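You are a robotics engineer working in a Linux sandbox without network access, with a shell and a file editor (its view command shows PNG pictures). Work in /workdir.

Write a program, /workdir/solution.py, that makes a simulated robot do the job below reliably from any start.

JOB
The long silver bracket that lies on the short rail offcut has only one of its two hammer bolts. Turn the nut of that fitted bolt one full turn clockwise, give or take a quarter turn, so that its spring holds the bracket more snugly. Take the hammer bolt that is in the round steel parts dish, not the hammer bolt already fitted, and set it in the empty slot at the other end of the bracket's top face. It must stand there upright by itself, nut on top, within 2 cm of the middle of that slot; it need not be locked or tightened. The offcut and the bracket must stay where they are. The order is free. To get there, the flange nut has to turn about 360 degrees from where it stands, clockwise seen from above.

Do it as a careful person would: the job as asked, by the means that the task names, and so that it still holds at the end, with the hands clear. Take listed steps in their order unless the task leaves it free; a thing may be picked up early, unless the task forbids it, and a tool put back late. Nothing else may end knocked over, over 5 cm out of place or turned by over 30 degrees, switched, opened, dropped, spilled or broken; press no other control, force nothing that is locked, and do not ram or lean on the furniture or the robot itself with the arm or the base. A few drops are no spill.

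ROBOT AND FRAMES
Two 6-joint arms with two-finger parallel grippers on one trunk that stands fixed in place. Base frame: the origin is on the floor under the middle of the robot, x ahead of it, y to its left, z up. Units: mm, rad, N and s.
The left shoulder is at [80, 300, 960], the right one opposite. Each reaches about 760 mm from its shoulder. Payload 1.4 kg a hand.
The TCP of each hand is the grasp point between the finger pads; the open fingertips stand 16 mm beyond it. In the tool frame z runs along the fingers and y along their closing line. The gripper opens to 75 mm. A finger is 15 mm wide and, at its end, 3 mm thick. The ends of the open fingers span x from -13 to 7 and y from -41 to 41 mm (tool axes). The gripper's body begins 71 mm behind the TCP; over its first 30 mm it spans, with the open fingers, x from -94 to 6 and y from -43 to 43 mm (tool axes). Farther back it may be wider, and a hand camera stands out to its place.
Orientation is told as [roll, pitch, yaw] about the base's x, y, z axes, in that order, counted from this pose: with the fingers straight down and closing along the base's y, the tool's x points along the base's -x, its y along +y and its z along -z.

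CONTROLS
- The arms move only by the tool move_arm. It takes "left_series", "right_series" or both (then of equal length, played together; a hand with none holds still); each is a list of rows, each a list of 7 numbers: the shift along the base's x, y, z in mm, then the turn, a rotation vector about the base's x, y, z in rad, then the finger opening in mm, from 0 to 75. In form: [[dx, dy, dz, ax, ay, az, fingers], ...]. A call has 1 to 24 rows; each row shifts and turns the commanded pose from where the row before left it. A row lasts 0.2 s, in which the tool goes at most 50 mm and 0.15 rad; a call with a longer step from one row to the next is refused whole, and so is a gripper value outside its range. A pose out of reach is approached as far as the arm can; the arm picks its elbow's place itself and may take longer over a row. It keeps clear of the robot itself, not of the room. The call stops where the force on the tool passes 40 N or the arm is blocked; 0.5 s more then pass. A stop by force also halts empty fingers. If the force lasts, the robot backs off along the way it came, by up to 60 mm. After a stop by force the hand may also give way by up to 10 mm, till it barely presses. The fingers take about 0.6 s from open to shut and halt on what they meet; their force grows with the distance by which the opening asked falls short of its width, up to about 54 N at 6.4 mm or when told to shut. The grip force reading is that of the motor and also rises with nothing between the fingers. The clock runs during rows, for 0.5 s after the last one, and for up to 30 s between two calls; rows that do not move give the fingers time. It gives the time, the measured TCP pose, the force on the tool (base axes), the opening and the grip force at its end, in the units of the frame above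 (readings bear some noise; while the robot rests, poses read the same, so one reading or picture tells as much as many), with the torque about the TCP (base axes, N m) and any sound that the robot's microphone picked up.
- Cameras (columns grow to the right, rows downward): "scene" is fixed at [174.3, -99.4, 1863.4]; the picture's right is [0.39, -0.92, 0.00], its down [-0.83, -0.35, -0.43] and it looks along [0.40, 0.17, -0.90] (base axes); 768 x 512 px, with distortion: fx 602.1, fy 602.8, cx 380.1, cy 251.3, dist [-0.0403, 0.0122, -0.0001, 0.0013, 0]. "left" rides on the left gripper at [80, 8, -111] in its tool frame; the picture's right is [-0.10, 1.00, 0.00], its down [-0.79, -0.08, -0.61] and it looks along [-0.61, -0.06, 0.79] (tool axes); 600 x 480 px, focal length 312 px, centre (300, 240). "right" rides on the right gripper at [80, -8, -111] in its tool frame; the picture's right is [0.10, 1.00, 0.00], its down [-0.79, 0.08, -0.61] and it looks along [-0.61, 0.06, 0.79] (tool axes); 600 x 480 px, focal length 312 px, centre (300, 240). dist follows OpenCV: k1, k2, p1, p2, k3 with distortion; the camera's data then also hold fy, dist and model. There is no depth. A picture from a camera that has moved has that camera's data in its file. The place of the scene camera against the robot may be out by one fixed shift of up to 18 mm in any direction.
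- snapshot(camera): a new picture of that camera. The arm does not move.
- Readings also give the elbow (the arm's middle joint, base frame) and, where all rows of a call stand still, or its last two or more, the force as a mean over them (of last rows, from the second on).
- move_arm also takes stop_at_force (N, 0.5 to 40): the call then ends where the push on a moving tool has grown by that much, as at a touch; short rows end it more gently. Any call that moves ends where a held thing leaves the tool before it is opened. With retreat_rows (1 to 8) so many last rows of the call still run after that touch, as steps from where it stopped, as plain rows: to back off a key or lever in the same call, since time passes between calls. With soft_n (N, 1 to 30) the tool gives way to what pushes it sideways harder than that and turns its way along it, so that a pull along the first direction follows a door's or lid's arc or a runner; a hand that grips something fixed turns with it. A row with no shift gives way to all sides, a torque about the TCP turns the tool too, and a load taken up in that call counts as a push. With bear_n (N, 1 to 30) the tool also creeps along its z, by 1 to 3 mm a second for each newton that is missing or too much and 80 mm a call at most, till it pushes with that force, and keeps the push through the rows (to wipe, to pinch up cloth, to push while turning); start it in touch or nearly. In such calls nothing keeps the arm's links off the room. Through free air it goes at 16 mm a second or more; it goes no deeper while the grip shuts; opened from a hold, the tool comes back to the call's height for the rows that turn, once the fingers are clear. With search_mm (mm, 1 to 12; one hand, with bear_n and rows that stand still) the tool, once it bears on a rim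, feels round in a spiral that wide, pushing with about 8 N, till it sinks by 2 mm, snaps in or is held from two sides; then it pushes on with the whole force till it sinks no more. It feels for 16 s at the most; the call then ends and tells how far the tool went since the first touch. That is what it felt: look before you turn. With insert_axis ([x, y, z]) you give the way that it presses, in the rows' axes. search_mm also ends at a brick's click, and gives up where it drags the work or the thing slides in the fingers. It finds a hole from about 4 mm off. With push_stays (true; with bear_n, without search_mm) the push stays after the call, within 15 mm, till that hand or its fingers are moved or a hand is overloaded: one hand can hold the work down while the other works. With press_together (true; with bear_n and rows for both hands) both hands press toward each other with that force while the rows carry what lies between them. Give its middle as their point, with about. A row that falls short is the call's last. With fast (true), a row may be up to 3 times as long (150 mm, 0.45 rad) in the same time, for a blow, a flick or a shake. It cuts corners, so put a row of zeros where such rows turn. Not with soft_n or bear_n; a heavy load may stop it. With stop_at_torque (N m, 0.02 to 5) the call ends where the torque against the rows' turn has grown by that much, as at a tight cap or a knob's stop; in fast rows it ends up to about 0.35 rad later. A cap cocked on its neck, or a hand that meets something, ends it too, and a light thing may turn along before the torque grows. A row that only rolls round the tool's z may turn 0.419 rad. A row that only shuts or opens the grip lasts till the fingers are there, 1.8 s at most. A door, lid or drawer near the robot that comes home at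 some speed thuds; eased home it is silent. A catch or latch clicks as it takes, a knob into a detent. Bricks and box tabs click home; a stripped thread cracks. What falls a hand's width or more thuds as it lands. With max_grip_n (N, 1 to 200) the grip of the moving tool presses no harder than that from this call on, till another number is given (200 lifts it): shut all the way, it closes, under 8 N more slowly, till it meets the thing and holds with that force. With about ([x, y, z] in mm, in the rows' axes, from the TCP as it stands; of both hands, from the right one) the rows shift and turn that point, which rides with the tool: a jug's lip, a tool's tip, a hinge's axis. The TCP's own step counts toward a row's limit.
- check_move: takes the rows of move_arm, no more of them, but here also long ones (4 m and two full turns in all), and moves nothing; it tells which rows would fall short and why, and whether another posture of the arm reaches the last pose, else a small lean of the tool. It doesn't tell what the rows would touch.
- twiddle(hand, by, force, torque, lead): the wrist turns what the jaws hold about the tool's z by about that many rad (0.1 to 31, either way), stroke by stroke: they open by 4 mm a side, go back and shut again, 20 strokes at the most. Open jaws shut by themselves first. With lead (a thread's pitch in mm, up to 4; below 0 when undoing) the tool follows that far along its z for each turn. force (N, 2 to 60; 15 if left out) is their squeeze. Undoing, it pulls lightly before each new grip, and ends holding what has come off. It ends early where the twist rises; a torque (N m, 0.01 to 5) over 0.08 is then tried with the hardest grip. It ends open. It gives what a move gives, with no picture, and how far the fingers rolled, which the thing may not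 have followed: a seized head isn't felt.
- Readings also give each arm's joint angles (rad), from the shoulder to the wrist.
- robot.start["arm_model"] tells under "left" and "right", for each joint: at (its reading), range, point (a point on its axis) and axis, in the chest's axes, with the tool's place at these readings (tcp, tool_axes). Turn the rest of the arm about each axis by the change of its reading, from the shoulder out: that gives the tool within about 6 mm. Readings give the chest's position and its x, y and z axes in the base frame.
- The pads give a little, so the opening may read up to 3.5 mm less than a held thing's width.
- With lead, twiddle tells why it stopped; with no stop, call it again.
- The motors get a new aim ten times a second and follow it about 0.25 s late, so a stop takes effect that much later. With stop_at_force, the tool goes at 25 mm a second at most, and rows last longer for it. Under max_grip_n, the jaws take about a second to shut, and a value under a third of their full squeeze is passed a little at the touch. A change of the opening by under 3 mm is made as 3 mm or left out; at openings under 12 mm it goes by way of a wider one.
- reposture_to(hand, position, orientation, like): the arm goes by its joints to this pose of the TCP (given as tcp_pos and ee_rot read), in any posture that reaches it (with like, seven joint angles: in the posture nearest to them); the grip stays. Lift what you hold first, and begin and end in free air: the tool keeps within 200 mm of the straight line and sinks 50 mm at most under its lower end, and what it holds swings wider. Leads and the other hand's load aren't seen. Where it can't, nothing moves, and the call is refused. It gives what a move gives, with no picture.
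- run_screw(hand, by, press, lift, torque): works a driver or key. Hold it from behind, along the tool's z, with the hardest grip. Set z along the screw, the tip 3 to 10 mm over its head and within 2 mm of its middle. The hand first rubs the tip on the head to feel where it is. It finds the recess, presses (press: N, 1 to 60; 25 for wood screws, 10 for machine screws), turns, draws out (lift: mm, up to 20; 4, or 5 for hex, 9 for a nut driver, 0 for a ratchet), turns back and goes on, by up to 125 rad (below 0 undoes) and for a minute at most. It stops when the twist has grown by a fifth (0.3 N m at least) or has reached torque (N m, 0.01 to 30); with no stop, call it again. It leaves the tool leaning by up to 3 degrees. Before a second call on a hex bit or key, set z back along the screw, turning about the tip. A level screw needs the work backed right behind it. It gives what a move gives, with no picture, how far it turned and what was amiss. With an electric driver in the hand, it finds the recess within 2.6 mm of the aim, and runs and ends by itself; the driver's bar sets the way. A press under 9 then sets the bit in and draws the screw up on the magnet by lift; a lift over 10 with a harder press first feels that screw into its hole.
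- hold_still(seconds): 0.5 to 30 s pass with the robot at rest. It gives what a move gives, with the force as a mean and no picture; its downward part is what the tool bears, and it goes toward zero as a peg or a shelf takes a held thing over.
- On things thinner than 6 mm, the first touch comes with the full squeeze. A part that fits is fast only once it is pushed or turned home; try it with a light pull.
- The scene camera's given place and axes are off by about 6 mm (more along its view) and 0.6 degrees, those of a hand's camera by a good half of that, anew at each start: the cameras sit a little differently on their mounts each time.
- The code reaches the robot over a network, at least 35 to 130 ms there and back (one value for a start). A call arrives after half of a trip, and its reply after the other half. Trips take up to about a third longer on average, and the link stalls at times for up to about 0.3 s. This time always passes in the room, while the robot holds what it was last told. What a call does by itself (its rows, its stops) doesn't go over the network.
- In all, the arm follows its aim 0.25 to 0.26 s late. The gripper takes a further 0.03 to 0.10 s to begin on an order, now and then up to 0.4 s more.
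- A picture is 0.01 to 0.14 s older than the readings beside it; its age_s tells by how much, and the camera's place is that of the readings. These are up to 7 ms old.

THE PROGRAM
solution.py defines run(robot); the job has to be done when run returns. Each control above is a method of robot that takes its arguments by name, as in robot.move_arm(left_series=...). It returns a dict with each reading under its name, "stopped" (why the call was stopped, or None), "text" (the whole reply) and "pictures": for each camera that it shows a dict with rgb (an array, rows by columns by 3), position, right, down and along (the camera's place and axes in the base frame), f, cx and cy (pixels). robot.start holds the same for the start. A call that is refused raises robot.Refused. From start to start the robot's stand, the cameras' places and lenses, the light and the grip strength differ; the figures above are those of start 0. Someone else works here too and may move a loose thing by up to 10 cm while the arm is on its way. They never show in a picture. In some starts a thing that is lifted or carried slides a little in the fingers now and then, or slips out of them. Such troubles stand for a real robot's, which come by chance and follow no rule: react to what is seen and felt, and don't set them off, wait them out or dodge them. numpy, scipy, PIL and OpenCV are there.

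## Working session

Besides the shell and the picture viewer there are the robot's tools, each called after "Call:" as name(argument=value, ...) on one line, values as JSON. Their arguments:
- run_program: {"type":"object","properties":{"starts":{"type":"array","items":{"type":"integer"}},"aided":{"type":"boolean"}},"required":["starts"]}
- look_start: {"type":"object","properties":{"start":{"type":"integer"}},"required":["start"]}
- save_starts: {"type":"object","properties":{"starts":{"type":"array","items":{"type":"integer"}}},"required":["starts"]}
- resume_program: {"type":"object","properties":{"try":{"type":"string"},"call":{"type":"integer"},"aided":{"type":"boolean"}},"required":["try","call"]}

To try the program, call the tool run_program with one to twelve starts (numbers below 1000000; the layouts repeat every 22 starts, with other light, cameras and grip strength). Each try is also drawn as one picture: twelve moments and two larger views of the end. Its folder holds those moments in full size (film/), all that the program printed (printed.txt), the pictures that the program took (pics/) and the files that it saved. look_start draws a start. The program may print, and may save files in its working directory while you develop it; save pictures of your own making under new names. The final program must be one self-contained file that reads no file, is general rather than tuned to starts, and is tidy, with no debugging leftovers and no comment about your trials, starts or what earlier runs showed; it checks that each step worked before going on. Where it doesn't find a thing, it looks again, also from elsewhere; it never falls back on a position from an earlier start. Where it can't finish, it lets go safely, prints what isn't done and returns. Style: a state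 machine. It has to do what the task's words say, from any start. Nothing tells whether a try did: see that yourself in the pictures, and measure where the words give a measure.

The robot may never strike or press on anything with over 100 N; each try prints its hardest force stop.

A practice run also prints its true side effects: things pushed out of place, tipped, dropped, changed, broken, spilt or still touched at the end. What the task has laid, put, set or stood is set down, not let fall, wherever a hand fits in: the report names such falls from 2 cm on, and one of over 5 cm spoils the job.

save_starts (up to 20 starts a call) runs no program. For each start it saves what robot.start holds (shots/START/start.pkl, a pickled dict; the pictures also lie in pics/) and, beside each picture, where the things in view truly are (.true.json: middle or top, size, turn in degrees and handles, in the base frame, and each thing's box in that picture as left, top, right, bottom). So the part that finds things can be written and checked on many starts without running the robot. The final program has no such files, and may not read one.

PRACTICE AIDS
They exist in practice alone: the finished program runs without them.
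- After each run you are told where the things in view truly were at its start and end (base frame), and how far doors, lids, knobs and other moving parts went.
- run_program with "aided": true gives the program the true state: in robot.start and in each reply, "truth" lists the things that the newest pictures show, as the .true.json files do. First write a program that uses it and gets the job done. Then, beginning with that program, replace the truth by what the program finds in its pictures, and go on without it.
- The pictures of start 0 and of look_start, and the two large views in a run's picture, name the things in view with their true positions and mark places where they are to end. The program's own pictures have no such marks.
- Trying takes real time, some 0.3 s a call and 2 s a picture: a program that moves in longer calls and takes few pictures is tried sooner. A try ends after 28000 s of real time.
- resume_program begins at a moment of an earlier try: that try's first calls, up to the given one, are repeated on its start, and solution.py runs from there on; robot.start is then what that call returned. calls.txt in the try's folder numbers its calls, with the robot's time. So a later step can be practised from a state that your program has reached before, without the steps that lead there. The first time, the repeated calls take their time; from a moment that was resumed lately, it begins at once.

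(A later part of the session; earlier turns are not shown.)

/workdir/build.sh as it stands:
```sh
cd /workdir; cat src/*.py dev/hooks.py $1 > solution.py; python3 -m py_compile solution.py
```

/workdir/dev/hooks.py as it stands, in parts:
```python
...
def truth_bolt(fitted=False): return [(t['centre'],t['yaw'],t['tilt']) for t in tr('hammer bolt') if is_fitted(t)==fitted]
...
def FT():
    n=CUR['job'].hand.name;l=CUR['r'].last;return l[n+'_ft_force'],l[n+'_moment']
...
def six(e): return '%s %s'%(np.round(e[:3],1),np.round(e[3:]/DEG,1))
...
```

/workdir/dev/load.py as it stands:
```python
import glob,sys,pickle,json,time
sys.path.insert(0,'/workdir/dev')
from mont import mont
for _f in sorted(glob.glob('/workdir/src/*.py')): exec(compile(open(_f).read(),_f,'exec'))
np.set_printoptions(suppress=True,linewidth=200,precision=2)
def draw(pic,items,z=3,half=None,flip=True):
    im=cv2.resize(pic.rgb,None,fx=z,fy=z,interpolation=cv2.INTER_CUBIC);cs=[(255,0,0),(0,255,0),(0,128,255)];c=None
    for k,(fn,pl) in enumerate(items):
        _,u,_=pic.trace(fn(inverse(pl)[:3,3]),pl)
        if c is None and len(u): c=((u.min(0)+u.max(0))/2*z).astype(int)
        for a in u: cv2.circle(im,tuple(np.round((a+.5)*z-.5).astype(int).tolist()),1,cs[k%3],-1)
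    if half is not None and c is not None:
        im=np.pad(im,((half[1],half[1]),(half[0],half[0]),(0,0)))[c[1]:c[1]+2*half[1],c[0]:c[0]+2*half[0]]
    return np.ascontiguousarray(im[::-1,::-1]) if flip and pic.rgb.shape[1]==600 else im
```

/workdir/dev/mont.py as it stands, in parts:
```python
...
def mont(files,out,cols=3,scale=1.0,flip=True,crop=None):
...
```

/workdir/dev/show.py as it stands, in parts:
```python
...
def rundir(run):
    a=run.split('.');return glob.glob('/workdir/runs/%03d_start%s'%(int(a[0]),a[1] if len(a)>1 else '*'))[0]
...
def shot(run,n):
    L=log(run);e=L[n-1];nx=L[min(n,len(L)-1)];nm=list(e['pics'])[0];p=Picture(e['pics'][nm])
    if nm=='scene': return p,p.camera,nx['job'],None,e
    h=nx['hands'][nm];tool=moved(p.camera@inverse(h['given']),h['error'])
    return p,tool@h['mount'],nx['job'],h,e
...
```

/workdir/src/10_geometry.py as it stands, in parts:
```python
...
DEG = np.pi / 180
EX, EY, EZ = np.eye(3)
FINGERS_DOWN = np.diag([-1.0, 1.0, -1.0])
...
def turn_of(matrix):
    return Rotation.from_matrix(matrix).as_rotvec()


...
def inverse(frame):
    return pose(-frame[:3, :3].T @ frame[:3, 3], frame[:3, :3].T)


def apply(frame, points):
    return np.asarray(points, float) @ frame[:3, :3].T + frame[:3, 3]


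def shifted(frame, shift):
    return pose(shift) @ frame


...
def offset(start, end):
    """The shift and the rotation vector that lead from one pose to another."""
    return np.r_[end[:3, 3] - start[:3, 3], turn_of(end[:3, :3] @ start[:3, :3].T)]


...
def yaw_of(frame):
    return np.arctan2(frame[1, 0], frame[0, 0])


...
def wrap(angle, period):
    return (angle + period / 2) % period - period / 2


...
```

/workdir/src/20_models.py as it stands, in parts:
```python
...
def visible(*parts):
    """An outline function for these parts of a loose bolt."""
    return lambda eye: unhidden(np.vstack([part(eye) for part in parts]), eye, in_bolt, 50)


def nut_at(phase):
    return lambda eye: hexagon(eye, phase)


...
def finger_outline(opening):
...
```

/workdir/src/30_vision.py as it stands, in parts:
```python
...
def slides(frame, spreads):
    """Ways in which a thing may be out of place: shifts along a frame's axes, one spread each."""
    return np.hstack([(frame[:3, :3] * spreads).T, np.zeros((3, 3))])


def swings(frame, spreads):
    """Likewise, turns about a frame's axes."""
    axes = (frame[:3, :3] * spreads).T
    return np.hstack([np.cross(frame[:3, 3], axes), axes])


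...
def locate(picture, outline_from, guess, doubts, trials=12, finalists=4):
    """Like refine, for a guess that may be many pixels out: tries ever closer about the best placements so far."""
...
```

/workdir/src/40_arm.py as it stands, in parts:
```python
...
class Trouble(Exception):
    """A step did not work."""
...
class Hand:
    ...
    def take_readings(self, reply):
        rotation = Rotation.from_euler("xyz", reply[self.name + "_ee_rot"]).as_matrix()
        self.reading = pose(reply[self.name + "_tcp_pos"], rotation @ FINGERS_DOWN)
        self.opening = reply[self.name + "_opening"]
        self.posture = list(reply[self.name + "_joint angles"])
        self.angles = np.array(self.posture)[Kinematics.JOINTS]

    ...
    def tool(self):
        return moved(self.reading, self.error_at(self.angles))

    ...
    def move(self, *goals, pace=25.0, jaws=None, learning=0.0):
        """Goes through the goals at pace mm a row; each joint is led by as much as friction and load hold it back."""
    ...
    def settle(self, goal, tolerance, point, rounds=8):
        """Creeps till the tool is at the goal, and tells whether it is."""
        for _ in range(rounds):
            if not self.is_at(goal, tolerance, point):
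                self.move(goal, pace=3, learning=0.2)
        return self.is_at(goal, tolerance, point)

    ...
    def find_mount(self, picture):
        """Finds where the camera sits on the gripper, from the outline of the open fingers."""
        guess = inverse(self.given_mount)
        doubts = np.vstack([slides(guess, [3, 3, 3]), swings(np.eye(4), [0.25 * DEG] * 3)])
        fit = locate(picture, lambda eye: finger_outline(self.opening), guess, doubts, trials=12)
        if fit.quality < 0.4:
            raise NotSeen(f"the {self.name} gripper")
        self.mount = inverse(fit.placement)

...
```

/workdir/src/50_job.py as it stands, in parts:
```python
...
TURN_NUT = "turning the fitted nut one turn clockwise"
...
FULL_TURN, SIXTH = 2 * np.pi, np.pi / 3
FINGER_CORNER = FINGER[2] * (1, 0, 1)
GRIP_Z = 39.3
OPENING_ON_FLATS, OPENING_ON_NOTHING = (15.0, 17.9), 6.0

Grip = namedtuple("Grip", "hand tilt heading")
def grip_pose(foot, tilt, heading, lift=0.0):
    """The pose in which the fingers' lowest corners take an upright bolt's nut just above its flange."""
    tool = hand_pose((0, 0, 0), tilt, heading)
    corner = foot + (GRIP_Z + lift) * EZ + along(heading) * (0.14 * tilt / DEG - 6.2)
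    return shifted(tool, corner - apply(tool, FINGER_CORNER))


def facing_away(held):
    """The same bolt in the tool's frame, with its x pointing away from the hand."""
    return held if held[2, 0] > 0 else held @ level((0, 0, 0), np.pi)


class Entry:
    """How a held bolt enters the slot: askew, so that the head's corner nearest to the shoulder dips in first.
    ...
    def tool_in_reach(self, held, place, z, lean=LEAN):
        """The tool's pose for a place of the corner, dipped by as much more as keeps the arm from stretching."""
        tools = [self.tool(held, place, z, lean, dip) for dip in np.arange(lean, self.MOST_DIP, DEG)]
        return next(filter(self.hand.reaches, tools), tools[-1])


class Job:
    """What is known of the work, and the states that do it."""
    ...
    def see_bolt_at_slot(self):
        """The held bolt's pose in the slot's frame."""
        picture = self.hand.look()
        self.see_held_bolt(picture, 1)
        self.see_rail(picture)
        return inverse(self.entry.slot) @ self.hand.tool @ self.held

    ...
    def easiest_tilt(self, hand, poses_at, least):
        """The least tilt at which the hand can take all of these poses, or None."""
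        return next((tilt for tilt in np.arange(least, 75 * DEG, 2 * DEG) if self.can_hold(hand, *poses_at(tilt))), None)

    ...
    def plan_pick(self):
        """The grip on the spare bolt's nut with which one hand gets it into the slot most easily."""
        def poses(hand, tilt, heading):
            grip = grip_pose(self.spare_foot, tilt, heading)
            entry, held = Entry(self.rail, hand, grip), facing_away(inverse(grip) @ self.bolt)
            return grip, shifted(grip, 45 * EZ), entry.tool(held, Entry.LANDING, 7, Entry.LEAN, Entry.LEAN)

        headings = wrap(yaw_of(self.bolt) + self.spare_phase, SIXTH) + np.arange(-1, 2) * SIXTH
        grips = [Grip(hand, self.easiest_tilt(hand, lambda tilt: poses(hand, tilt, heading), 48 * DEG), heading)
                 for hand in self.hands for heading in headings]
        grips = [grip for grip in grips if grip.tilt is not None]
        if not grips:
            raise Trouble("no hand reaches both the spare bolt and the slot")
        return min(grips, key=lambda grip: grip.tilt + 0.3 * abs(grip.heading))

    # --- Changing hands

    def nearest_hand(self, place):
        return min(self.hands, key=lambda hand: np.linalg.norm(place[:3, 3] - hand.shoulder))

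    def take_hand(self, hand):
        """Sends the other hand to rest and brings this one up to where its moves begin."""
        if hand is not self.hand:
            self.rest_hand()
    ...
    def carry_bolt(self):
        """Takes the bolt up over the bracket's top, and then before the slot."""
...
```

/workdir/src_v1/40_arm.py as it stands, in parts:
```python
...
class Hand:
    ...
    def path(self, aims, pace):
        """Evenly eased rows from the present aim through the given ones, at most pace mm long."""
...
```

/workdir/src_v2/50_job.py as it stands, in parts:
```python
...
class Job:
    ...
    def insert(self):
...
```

```bash
cd /workdir && python3 - <<'E'
p='src/40_arm.py';s=open(p).read()
s=s.replace('''        doubts = np.vstack([slides(guess, [3, 3, 3]), swings(np.eye(4), [0.25 * DEG] * 3)])
        fit = locate(picture, lambda eye: finger_outline(self.opening), guess, doubts, trials=12)
        if fit.quality < 0.4:''','''        doubts = np.vstack([slides(np.eye(4), [3, 3, 8]), swings(np.eye(4), [0.25 * DEG] * 3)])
        fit = locate(picture, lambda eye: finger_outline(self.opening), guess, doubts, trials=40, finalists=6)
        if fit.quality < 0.55:''')
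open(p,'w').write(s)
p='src/50_job.py';s=open(p).read()
a=s.index("        def poses(hand, tilt, heading):");b=s.index("    # --- Changing hands")
s=s[:a]+'''        def poses(hand, tilt, heading, dip):
            grip = grip_pose(self.spare_foot, tilt, heading)
            entry, held = Entry(self.rail, hand, grip), facing_away(inverse(grip) @ self.bolt)
            return grip, shifted(grip, 45 * EZ), entry.tool(held, Entry.LANDING, 0, 0, dip)

        headings = wrap(yaw_of(self.bolt) + self.spare_phase, SIXTH) + np.arange(-1, 2) * SIXTH
        for dip in np.arange(0, Entry.MOST_DIP, 2 * DEG):
            grips = [Grip(hand, self.easiest_tilt(hand, lambda tilt: poses(hand, tilt, heading, dip), 48 * DEG), heading)
                     for hand in self.hands for heading in headings]
            grips = [grip for grip in grips if grip.tilt is not None]
            if grips:
                return min(grips, key=lambda grip: grip.tilt + 0.3 * abs(grip.heading))
        raise Trouble("no hand reaches both the spare bolt and the slot")

'''+s[b:]
s=s.replace("np.arange(least, 75 * DEG, 2 * DEG)","np.arange(least, MOST_TILT, 2 * DEG)").replace("GRIP_Z = 39.3\n","GRIP_Z = 39.3\nMOST_TILT = 67 * DEG\n")
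open(p,'w').write(s)
E
cat > dev/exp1.py <<'E'
_i=Job.__init__
def _init(s,r): _i(s,r);s.open_tasks.remove(TURN_NUT)
Job.__init__=_init
L=(-10,1.5)
VAR={
 'v0':(6,[(L,-6),((-24,11),-14),((-27,7),-15,0)],2),
 'hard':(6,[(L,-18),((-23,11),-22),((-23,7),-22,0)],2),
 'lean9':(9,[(L,-14),((-23,11),-20),((-23,7),-22,0)],2),
 'yfirst':(7,[((-9,1.5),-16),((-11,10),-20),((-23,9),-22),((-23,7),-22,0)],2),
 'search':(1,None,0),
}
RES=[]
def experiment(s):
    hand,entry=s.hand,s.entry;rng=np.random.default_rng(1)
    for rep in range(3):
      jit=rng.normal(size=2)*(1.5,1.0)
      for name,(lean,way,pace) in VAR.items():
        lean*=DEG
        land=np.array(L if way else (-16,6))+jit
        hand.move(entry.tool_in_reach(s.held,land,7,lean),pace=3,learning=0.2)
        s.see_bolt_at_slot()
        hand.settle(entry.tool_in_reach(s.held,land,5,lean),(3,2,3) if way else (2,1.3,3),apply(s.held,entry.corner),rounds=3)
        txt=''
        if way:
            hand.move(*(entry.tool_in_reach(s.held,np.array(w[0])+jit,w[1],w[2] if len(w)>2 else lean) for w in way),pace=pace)
        else:
            r=s.robot.move_arm(**{hand.name+'_series':[[0,0,0,0,0,0,0]]*6},bear_n=8,search_mm=5,insert_axis=[0,0,-1])
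            hand.take_readings(r);txt=[l for l in r['text'].split('\n') if not l.startswith(('left','right','chest'))];hand.aim=hand.reading
        b=s.see_bolt_at_slot()
        RES.append('%-7s %s %s %s %s elbow %.2f F %s %s'%(name,np.round(apply(b,entry.corner),1),np.round(apply(b,-entry.corner),1),np.round(turn_of(b[:3,:3])/DEG,1),truth_bolt(),hand.angles[2],FT()[0],txt))
        open('exp.txt','w').write('\n'.join(RES)+'\n')
        if not way:
            hand.aim_is_known=False
            hand.move(shifted(hand.tool,12*EZ),entry.tool_in_reach(s.held,(-45,0),50),pace=8)
            o=Rotation.from_matrix(hand.aim[:3,:3]@FINGERS_DOWN).as_euler('xyz');b4=offset(hand.aim,hand.reading)
            r=s.robot.reposture_to(hand=hand.name,position=hand.aim[:3,3].tolist(),orientation=o.tolist(),like=hand.posture);hand.take_readings(r)
            RES.append('  resync %s -> %s'%(six(b4),six(offset(hand.aim,hand.reading))))
            hand.move(entry.tool_in_reach(s.held,Entry.BEFORE,20),pace=8);s.see_bolt_at_slot()
        else: s.carry_bolt()
    return None
Job.aim_bolt=experiment
_r2=run
def run(robot):
    del RES[:];_r2(robot)
E
sh build.sh dev/exp1.py
```

```text
(no output)
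```

Call:
run_program(starts=[3003,2002], aided=true)

```text
start 3003: the program ran to its end; ended at 419 s after 206 calls; force stops 0; side effects: bolt nut is still touched; picture: runs/022_start3003/film.png
truly, at the start (base frame, mm): flange nut middle [535.0, 112.0, 976.0], turned to 0.0 degrees (shut 0.0, open 1438.0); hammer bolt middle [560.0, -170.0, 890.0], turned 180.0 degrees; long bracket middle [519.0, 62.0, 916.0], turned 90.0 degrees; sprung washer middle [560.0, -170.0, 878.0], slid to -0.0 (shut 0.0, open 18.0); flange nut middle [560.0, -170.0, 904.0], turned to 0.0 degrees (shut 0.0, open 1438.0); steel parts dish middle [560.0, -170.0, 871.0], turned 180.0 degrees; rail offcut middle [535.0, 112.0, 900.0], turned 90.0 degrees; hammer bolt middle [535.0, 112.0, 962.0], turned -180.0 degrees; sprung washer middle [535.0, 112.0, 961.0], slid to 11.0 (shut 0.0, open 18.0); short bracket middle [720.0, -20.0, 856.0], turned -110.0 degrees
truly, at the end (base frame, mm): flange nut middle [535.0, 112.0, 976.0], turned to 0.0 degrees (shut 0.0, open 1438.0); hammer bolt middle [516.0, 17.0, 1001.0], turned 179.0 degrees; long bracket middle [519.0, 62.0, 916.0], turned 90.0 degrees; flange nut middle [509.0, 15.0, 1013.0], turned to 2.6 degrees (shut 0.0, open 1438.0); sprung washer middle [522.0, 19.0, 991.0], slid to -0.0 (shut 0.0, open 18.0); sprung washer middle [535.0, 112.0, 961.0], slid to 11.0 (shut 0.0, open 18.0); hammer bolt middle [535.0, 112.0, 962.0], turned -180.0 degrees; rail offcut middle [535.0, 112.0, 900.0], turned 90.0 degrees; steel parts dish middle [560.0, -170.0, 871.0], turned -180.0 degrees; short bracket middle [720.0, -20.0, 856.0], turned -110.0 degrees; marker pen middle [760.0, 120.0, 859.0],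 turned -155.0 degrees; ring spanner middle [747.0, 204.0, 854.0], turned -168.0 degrees
truly, parts that move: flange nut turns from 0 (shut) to 1438 (open) degrees: 0 at the start, 0 to 0 on the way, 0 at the end; sprung washer slides from 0 (shut) to 18 (open) mm: -0 at the start, -0 to 11 on the way, 11 at the end; flange nut turns from 0 (shut) to 1438 (open) degrees: 0 at the start, 0 to 0 on the way, 0 at the end; flange nut turns from 0 (shut) to 1438 (open) degrees: 0.1 at the start, 0.1 to 0.1 on the way, 0.1 at the end; flange nut turns from 0 (shut) to 1438 (open) degrees: 0.1 at the start, 0.1 to 0.1 on the way, 0.1 at the end; flange nut turns from 0 (shut) to 1438 (open) degrees: 0.1 at the start, 0.1 to 0.1 on the way, 0.1 at the end; flange nut turns from 0 (shut) to 1438 (open) degrees: 0.1 at the start, 0.1 to 0.1 on the way, 0.1 at the end; flange nut turns from 0 (shut) to 1438 (open) degrees: 0.1 at the start, 0.1 to 0.1 on the way, 0.1 at the end

start 2002: the program ran to its end; ended at 229 s after 116 calls; force stops 0; side effects: bracket was pushed out of place; offcut was pushed out of place; picture: runs/022_start2002/film.png
truly, at the start (base frame, mm): flange nut middle [585.0, 212.0, 976.0], turned to 0.0 degrees (shut 0.0, open 1438.0); hammer bolt middle [610.0, -70.0, 890.0], turned 180.0 degrees; long bracket middle [569.0, 162.0, 916.0], turned 90.0 degrees; rail offcut middle [585.0, 212.0, 900.0], turned 90.0 degrees; hammer bolt middle [585.0, 212.0, 962.0], turned -180.0 degrees; sprung washer middle [585.0, 212.0, 961.0], slid to 11.0 (shut 0.0, open 18.0); sprung washer middle [610.0, -70.0, 878.0], slid to -0.0 (shut 0.0, open 18.0); flange nut middle [610.0, -70.0, 904.0], turned to 0.0 degrees (shut 0.0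, open 1438.0); steel parts dish middle [610.0, -70.0, 871.0], turned 180.0 degrees; ring spanner middle [797.0, 304.0, 854.0], turned -168.0 degrees; marker pen middle [810.0, 220.0, 859.0], turned -155.0 degrees; short bracket middle [770.0, 80.0, 856.0], turned -110.0 degrees
truly, at the end (base frame, mm): flange nut middle [590.0, 132.0, 976.0], turned to 0.0 degrees (shut 0.0, open 1438.0); hammer bolt middle [622.0, -71.0, 890.0], turned 177.0 degrees; long bracket middle [580.0, 78.0, 916.0], turned 99.0 degrees; rail offcut middle [589.0, 148.0, 900.0], turned 98.0 degrees; hammer bolt middle [590.0, 132.0, 962.0], turned -172.0 degrees; sprung washer middle [590.0, 132.0, 961.0], slid to 11.0 (shut 0.0, open 18.0); flange nut middle [622.0, -71.0, 904.0], turned to 0.0 degrees (shut 0.0, open 1438.0); steel parts dish middle [610.0, -70.0, 871.0], turned -180.0 degrees; sprung washer middle [622.0, -71.0, 878.0], slid to -0.0 (shut 0.0, open 18.0); ring spanner middle [797.0, 304.0, 854.0], turned -168.0 degrees; marker pen middle [810.0, 220.0, 859.0], turned -155.0 degrees; short bracket middle [770.0, 80.0, 856.0], turned -110.0 degrees
truly, parts that move: flange nut turns from 0 (shut) to 1438 (open) degrees: 0 at the start, 0 to 0 on the way, 0 at the end; sprung washer slides from 0 (shut) to 18 (open) mm: 11 at the start, -0 to 11 on the way, -0 at the end; flange nut turns from 0 (shut) to 1438 (open) degrees: 0 at the start, 0 to 0 on the way, 0 at the end; flange nut turns from 0 (shut) to 1438 (open) degrees: 0 at the start, 0 to 0 on the way, 0 at the end; flange nut turns from 0 (shut) to 1438 (open) degrees: 0 at the start, 0 to 0 on the way, 0 at the end; flange nut turns from 0 (shut) to 1438 (open) degrees: 0 at the start, 0 to 0 on the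 way, 0 at the end; flange nut turns from 0 (shut) to 1438 (open) degrees: 0 at the start, 0 to 0 on the way, 0 at the end; flange nut turns from 0 (shut) to 1438 (open) degrees: 0 at the start, 0 to 0 on the way, 0 at the end
Trouble: the rail is not seen
Trouble: the right arm does not reach that far
Trouble: the right arm does not reach that far
Trouble: the right arm stopped short: stopped in row 15 (right hand): the arm was blocked; the commanded pose is now the measured one
Trouble: the right arm does not reach that far
Trouble: the right arm does not reach that far
Not done: standing the spare bolt in the empty slot
```

```bash
cd /workdir && for s in 3003 2002; do grep plan runs/022_start$s/notes.txt; cut -c1-420 runs/022_start$s/exp.txt; done
```

```text
[13] plan right 48.00 10.92
v0      [-15.8  -6.2  -8.6] [18.3  5.3 -7.2] [ 1.4 -1.9 -0.9] [([532.0, 11.0, 976.0], -180.0, 1)] elbow 1.07 F [-3.9, -4.7, -3.1] 
hard    [-12.6  -5.1  -7.6] [21.9  5.5 -8.4] [ 0.3  1.4 -2.3] [([534.0, 11.0, 977.0], 179.0, 4)] elbow 1.07 F [-5.2, -5.6, -1.9] 
lean9   [-12.5  -5.3  -8.9] [21.7  6.2 -7.5] [ 0.9 -2.  -1. ] [([534.0, 12.0, 976.0], 180.0, 1)] elbow 1.25 F [-4.1, -4.2, -0.7] 
yfirst  [-13.5  -5.8  -8.7] [20.7  5.7 -7.5] [ 1.  -1.7 -0.8] [([533.0, 11.0, 976.0], -180.0, 1)] elbow 1.25 F [-3.2, -2.7, 0.1] 
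search  [ 1.5 -2.6 -3.2] [35.4  7.1  4.6] [  5.3 -11.4  -3.4] [([544.0, 11.0, 984.0], -180.0, 8)] elbow 1.54 F [-1.9, -3.2, 3.9] ['clock: 161.6', 'the right tool went since the first touch: [-2.6, -0.8, -1.7]']
  resync [-24.   -0.3 -68.6] [-6.   9.9  3.2] -> [ -4.6   0.2 -21.7] [-1.7  2.8  0.6]
v0      [-17.3  -6.5  -7.5] [16.4  5.1 -1.5] [ 1.2 -9.7 -0.6] [([528.0, 11.0, 979.0], -180.0, 11)] elbow 0.81 F [3.1, -0.5, 1.5] 
hard    [-15.3  -6.3  -8.8] [18.3  5.1 -2.3] [  0.9 -10.7  -0.9] [([529.0, 11.0, 978.0], 179.0, 8)] elbow 0.76 F [-3.6, -5.0, -1.8] 
lean9   [-16.5  -5.9  -8.4] [17.2  5.7 -2.2] [  1.3 -10.1  -0.6] [([529.0, 12.0, 978.0], 179.0, 8)] elbow 0.75 F [-4.1, -4.6, -1.3] 
yfirst  [-13.1  -3.6  -1. ] [20.4  8.2  5.6] [  1.4 -10.8  -0.3] [([532.0, 14.0, 986.0], 179.0, 8)] elbow 0.73 F [-5.0, -4.9, -1.4] 
search  [-14.8   5.3  -0.7] [19.6 16.   1.3] [-0.3 -3.5 -2.3] [([533.0, 23.0, 984.0], 175.0, 0)] elbow 1.24 F [-5.6, -5.5, 6.9] ['clock: 278.6', 'the right tool went since the first touch: [-1.1, 7.7, -3.8]']
  resync [-17.2   0.6 -61.2] [-4.5  7.9  3.6] -> [ -2.9  -1.8 -22.1] [-2.3  2.7  0.3]
v0      [-19.2  -8.8  -0.7] [15.1  2.6  1. ] [ 1.5 -2.4 -0.9] [([528.0, 8.0, 984.0], 179.0, 2)] elbow 1.29 F [-3.4, -4.8, -0.3] 
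hard    [-14.3  -5.9  -7.5] [20.   5.6 -6.5] [ 1.3 -1.3 -0.9] [([533.0, 11.0, 977.0], 180.0, 3)] elbow 1.29 F [-4.0, -4.5, -1.6] 
lean9   [-14.9  -5.6  -8.5] [19.2  6.1 -6.3] [ 1.4 -3.4 -0.6] [([532.0, 11.0, 976.0], 179.0, 2)] elbow 1.38 F [-3.9, -5.2, -0.2] 
yfirst  [-15.9  -6.   -8.6] [18.3  5.8 -7. ] [ 1.2 -2.2 -0.4] [([532.0, 11.0, 976.0], -180.0, 1)] elbow 1.35 F [-4.4, -4.9, -1.5] 
search  [-13.6  -3.5  -7.5] [20.9  7.5 -5.7] [ 5.  -1.4 -1.7] [([535.0, 11.0, 977.0], 180.0, 4)] elbow 1.61 F [-1.8, -4.3, 4.0] ['clock: 410.0', 'the right tool went since the first touch: [0.7, -1.3, -1.1]']
[12] plan right 66.00 9.99
v0      [-15.2  -6.3  -8.3] [18.3  5.9 -3.3] [ 2.3 -7.7  0.5] [([580.0, 111.0, 978.0], 180.0, 5)] elbow 0.78 F [-3.9, -6.7, -3.2] 
hard    [-15.3  -6.1  -8.4] [18.4  5.7 -3.7] [ 1.9 -7.3 -0. ] [([580.0, 111.0, 977.0], 180.0, 5)] elbow 0.74 F [-0.6, -0.4, 0.7] 
lean9   [-15.6  -6.2  -8.3] [18.   5.6 -2.9] [ 2.5 -8.2 -0.2] [([580.0, 110.0, 978.0], 180.0, 7)] elbow 0.77 F [-5.0, -6.0, -1.4] 
yfirst  [-15.   -5.8  -8.3] [18.5  5.6 -1.5] [  2.6 -10.5  -0.7] [([579.0, 110.0, 978.0], 179.0, 8)] elbow 0.81 F [-0.6, -1.2, 0.5] 
v0      [-13.6  -4.   -7.8] [19.2  7.   2.6] [  0.4 -17.7  -1.6] [([576.0, 113.0, 980.0], -179.0, 16)] elbow 0.53 F [3.8, 0.2, 7.4] 
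```

```bash
cd /workdir && awk -F'[][]' '$2>=74' runs/022_start2002/notes.txt | cut -c1-190 | head -64
```

```text
[74] moved [-3.9 -2.7 -1.8] [-0.4  0.3  0.3] elbow 0.85 [5.1, 6.1, 0.9] [-0.01, 0.0, 0.05]
[76] held q 0.56/147 [ 5.42 -0.04 16.06] [ 0.02 -0.91 -0.45] 16.70 [([556.0, 114.0, 1004.0], -179.0, 10)]
[76] rail q 0.57/240 surprise [ 0.1  1.5 -0.6] [-0.3  0.1  0.1] err [-16.4  18.5  24. ] [ 1.7 -1.5 -0.9]
[76] AT SLOT [-38.18  -2.    17.42] [-4.87 10.1  24.13] [ 5.08 -9.57  0.7 ] [4.7, 4.2, 1.2] [-0.02, -0.02, 0.03]
[77] moved [-0.3 -1.3  2.1] [ 0.2 -0.5  0.1] elbow 0.83 [-4.9, -3.6, -1.2] [-0.02, 0.11, 0.04]
[79] held q 0.55/146 [ 5.42 -0.05 16.18] [ 0.16 -0.48  0.1 ] 16.70 [([575.0, 111.0, 996.0], -179.0, 12)]
[79] rail q 0.62/205 surprise [-2.4  2.   0.3] [ 0.1 -0.1  0.4] err [-19.   20.3  24.5] [ 1.8 -1.7 -0.4]
[79] AT SLOT [-17.18  -5.78   9.28] [15.72  6.28 17.85] [  1.41 -14.08   0.31] [-3.3, -3.5, -1.7] [-0.02, 0.09, 0.01]
[80] moved [-0.8 -0.9 -1.2] [ 0.2 -0.3 -0.1] elbow 0.81 [-5.5, -6.1, -6.1] [-0.03, -0.11, -0.03]
[80] settle True [-0.5  -0.7  -1.22] elbow 0.81
[83] held q 0.35/81 [ 6.04 -0.04 16.59] [-0.19  0.46  0.16] 16.70 [([582.0, 111.0, 977.0], 179.0, 4)]
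[83] TROUBLE in see_bolt_at_slot the rail is not seen q 0.52/40
[83] == recover
[84] == carry_bolt
[85] moved [  6.4   1.4 -28.8] [-2.1  0.7  0.6] elbow 0.79 [-3.0, -7.4, -1.8] [0.03, -0.26, -0.07]
[87] held q 0.47/99 [ 3.48 -0.34 17.02] [ 1.43 -9.63  1.05] 16.70 [([574.0, 111.0, 981.0], 180.0, 21)]
[87] rail q 0.57/139 surprise [ 4.2 -4.9  0.7] [ 0.1 -0.1 -0.9] err [-14.2  15.7  25. ] [ 1.8 -1.8 -1.4]
[87] AT SLOT [-16.5   -3.84  -7.24] [16.13  6.29  4.33] [  5.65 -17.83  -2.17] [-0.1, -5.3, -0.6] [-0.04, -0.23, -0.08]
[88] moved [ -4.9   0.4 -15. ] [-3.5  0.7  1.1] elbow 0.40 [2.9, 2.3, 8.3] [-0.11, 0.04, -0.06]
[90] held q 0.46/101 [ 3.48 -0.44 16.93] [ 0.56  0.37 -0.07] 16.70 [([577.0, 112.0, 980.0], -179.0, 16)]
[90] rail q 0.54/159 surprise [-0.  -0.   0.7] [ 0.   0.1 -0. ] err [-14.2  15.7  25.4] [ 1.8 -1.7 -1.5]
[90] AT SLOT [-15.06  -5.34  -7.33] [17.68  7.13  1.29] [  2.18 -13.94   1.11] [4.2, 3.0, 8.1] [-0.16, 0.1, -0.11]
[91] moved [ -5.2  -0.7 -11.8] [-3.   0.2  1.3] elbow 0.60 [3.9, 2.9, 4.7] [-0.09, -0.1, -0.1]
[92] moved [ -2.7   0.1 -12.9] [-3.3  0.5  1.1] elbow 0.50 [-5.5, -5.5, 3.9] [-0.2, -0.06, -0.08]
[93] moved [ -3.6  -0.8 -11.8] [-2.6  0.7  1.5] elbow 0.56 [-1.3, -3.6, -0.3] [-0.08, -0.15, -0.08]
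[93] settle False [ -4.28  -3.09 -11.95] elbow 0.56
[95] moved [9.8 3.8 7. ] [ 0.2 -2.4 -1. ] elbow 0.53 [6.2, 3.4, 8.3] [-0.08, 0.08, -0.01]
[97] held q 0.44/105 [ 3.7  -0.51 16.87] [ 0.19 -0.15  0.4 ] 16.70 [([576.0, 113.0, 980.0], -179.0, 16)]
[97] rail q 0.54/144 surprise [ 1.1 -0.4  0.2] [ 0.1 -0.1 -0.1] err [-13.4  15.2  25.7] [ 2.  -1.9 -1.6]
[97] AT SLOT [-13.55  -3.99  -7.84] [19.18  6.99  2.62] [  0.39 -17.69  -1.65] [3.8, 0.2, 7.4] [-0.06, 0.0, 0.05]
[97] == carry_bolt
[98] moved [ 11.7  -5.2 -27. ] [-2.1  0.1 -0.5] elbow 0.71 [-1.3, -7.5, -3.0] [-0.07, -0.27, -0.08]
[100] held q 0.49/98 [ 1.87 -0.41 17.86] [-0.27 -9.93  0.61] 16.70 [([571.0, 110.0, 982.0], 180.0, 29)]
[100] rail q 0.55/176 surprise [-0.3  0.7 -1. ] [-0.1  0.2  0.3] err [-13.5  15.9  24.5] [ 1.8 -1.6 -1.3]
[100] AT SLOT [-15.07  -4.14  -7.4 ] [15.72  6.82  7.88] [  6.4  -24.33  -0.26] [1.4, -3.2, -1.8] [-0.05, -0.28, -0.11]
[100] TROUBLE in move the right arm does not reach that far 
[100] == recover
[101] == carry_bolt
[101] TROUBLE in move the right arm does not reach that far 
[101] == recover
[102] == put_bolt_back
[103] moved [-36.8  77.6 -35.7] [ 4.6  4.6 14. ] elbow 1.44 [1.6, 12.9, -0.7] [0.31, 0.03, -0.18]
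[104] STOPPED stopped in row 15 (right hand): the arm was blocked; the commanded pose is now the measured one
[104] TROUBLE in move the right arm stopped short: stopped in row 15 (right hand): the arm was blocked; the commanded pose is now the measured one 
[104] == recover
[106] == carry_bolt
[106] TROUBLE in move the right arm does not reach that far 
[106] == recover
[107] == carry_bolt
[107] TROUBLE in move the right arm does not reach that far 
[107] == recover
[108] == put_bolt_back
[109] moved [ 5.6 -6.4 -7.9] [-1.7  1.  -1.6] elbow 1.34 [-5.1, -1.9, -3.4] [-0.02, -0.01, 0.03]
[110] moved [ -1.8  -2.5 -17.9] [-1.7  3.  -0.4] elbow 1.64 [1.0, -0.2, 0.4] [-0.09, 0.09, -0.01]
[111] moved [ 5.9 -0.7  1. ] [-0.4 -0.3 -0.9] elbow 1.66 [0.4, -0.6, 2.7] [-0.09, 0.11, 0.02]
[112] moved [ 2.8 -1.9  0. ] [-0.5  0.2 -0.8] elbow 1.64 [-5.3, -2.9, 0.0] [0.1, -0.04, 0.01]
[113] jaws 54 53.80 [-4.7, -3.1, 0.7] [0.07, -0.08, 0.06] [([622.0, -71.0, 890.0], 177.0, 0), ([590.0, 132.0, 962.0], -172.0, 0)]
[113] == survey
[114] moved [ 3.7 -5.6 -4.6] [-1.3  1.8 -0.3] elbow 1.88 [-1.4, 1.5, -2.9] [-0.03, -0.05, -0.04]
[115] jaws 75 74.70 [-2.1, 1.3, -0.9] [-0.04, -0.03, -0.03] [([622.0, -71.0, 890.0], 177.0, 0), ([590.0, 132.0, 962.0], -172.0, 0)]
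[116] == report
```

```bash
cd /workdir && for d in runs/019_* runs/020_* runs/022_*; do echo $d $(grep plan $d/notes.txt | head -1) $(grep ' held ' $d/notes.txt | head -1 | cut -c1-150) $(grep -B1 ' held ' $d/notes.txt | head -1 | cut -c1-55); done; python3 - <<'E'
import sys;sys.path.insert(0,'dev')
from show import *
import re
ims=[]
for run in ('22.2002','22.3003'):
    n=[int(re.match(r'\[(\d+)',l).group(1)) for l in open(rundir(run)+'/notes.txt') if ' held ' in l][1]
    p,cam,j,h,e=shot(run,n)
    full=visible(washer,flange,stud,nut_at(j['spare_phase']),hammer_head)
    ims.append(draw(p,[(full,inverse(h['mount'])@j['held'])],z=6,half=(400,450)))
mont(ims,'/workdir/v/a.png',2,flip=False)
E
```

```text
runs/019_start16 [11] plan right 42.00 11.04 [26] held q 0.37/141 [ 5.38 0.19 16.24] [-0.92 0.98 0.61] 16.80 [([561.0, -121.0, 933.0], 180.0, 1)] [24] moved [ 0.5 -1. -0.9] [-0. -0.2 -0.2] elbow 1.39
runs/019_start18 [10] plan right 42.00 11.90 [24] held q 0.41/138 [ 4.6 0.02 15.72] [-0.64 1.43 -0.32] 16.80 [([560.0, -120.0, 933.0], -179.0, 0)] [22] moved [ 0.3 -0.7 -1.3] [-0. 0. -0.] elbow 1.42 [-
runs/019_start20 [10] plan right 42.00 10.80 [25] held q 0.44/141 [ 5.28 0.08 16.36] [-0.41 1.24 0.52] 16.80 [([560.0, -121.0, 933.0], 180.0, 1)] [23] moved [ 0.5 -0.7 -1.2] [-0.1 -0. -0.1] elbow 1.41
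runs/019_start6 [10] plan right 62.00 11.72 [24] held q 0.42/145 [ 6.12 0.01 13.97] [ 0.07 -2.72 -0.32] 16.60 [([609.0, -70.0, 931.0], -180.0, 0)] [22] moved [-0.3 -0.7 -3.1] [-0.1 0.3 0. ] elbow 1.45
runs/020_start16 [10] plan right 44.00 12.31 [26] held q 0.35/143 [ 6.12 0.12 16.45] [-0.66 0.94 -0.28] 16.60 [([561.0, -120.0, 933.0], -179.0, 1)] [24] moved [ 0.6 -0.7 -1.4] [-0.1 -0. -0.1] elbow 1.44
runs/020_start20 [10] plan right 44.00 10.89 [31] held q 0.42/144 [ 6.63 -0.09 16.14] [ 1.03 1.47 -0.43] 16.80 [([559.0, -120.0, 933.0], 180.0, 1)] [29] moved [-0.1 0.2 -1.1] [-0. -0. 0.1] elbow 1.47
runs/020_start28 [10] plan right 64.00 10.87 [28] held q 0.49/144 [ 6.24 0.09 14.37] [ 0.13 -2.1 -0.07] 16.80 [([610.0, -70.0, 931.0], 180.0, 0)] [26] moved [-0.6 -0.8 -3.7] [-0. 0.2 0.1] elbow 1.51
runs/020_start6 [11] plan right 64.00 11.82 [26] held q 0.41/144 [ 7.21 0.14 13.75] [-0.05 -2.23 -0.12] 16.60 [([611.0, -70.0, 930.0], -180.0, 0)] [24] moved [ 1.4 -0.1 -4.1] [-0.1 0.2 0. ] elbow 1.49
runs/022_start2002 [12] plan right 66.00 9.99 [26] held q 0.50/143 [ 6.47 0.09 14.9 ] [ 0.51 -2. 1.67] 16.70 [([610.0, -70.0, 931.0], 180.0, 1)] [23] == lift_bolt
runs/022_start3003 [13] plan right 48.00 10.92 [27] held q 0.47/147 [ 6.72 -0. 17.14] [-0.11 -2.06 1.19] 16.60 [([561.0, -170.0, 933.0], 180.0, 1)] [24] == lift_bolt
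```

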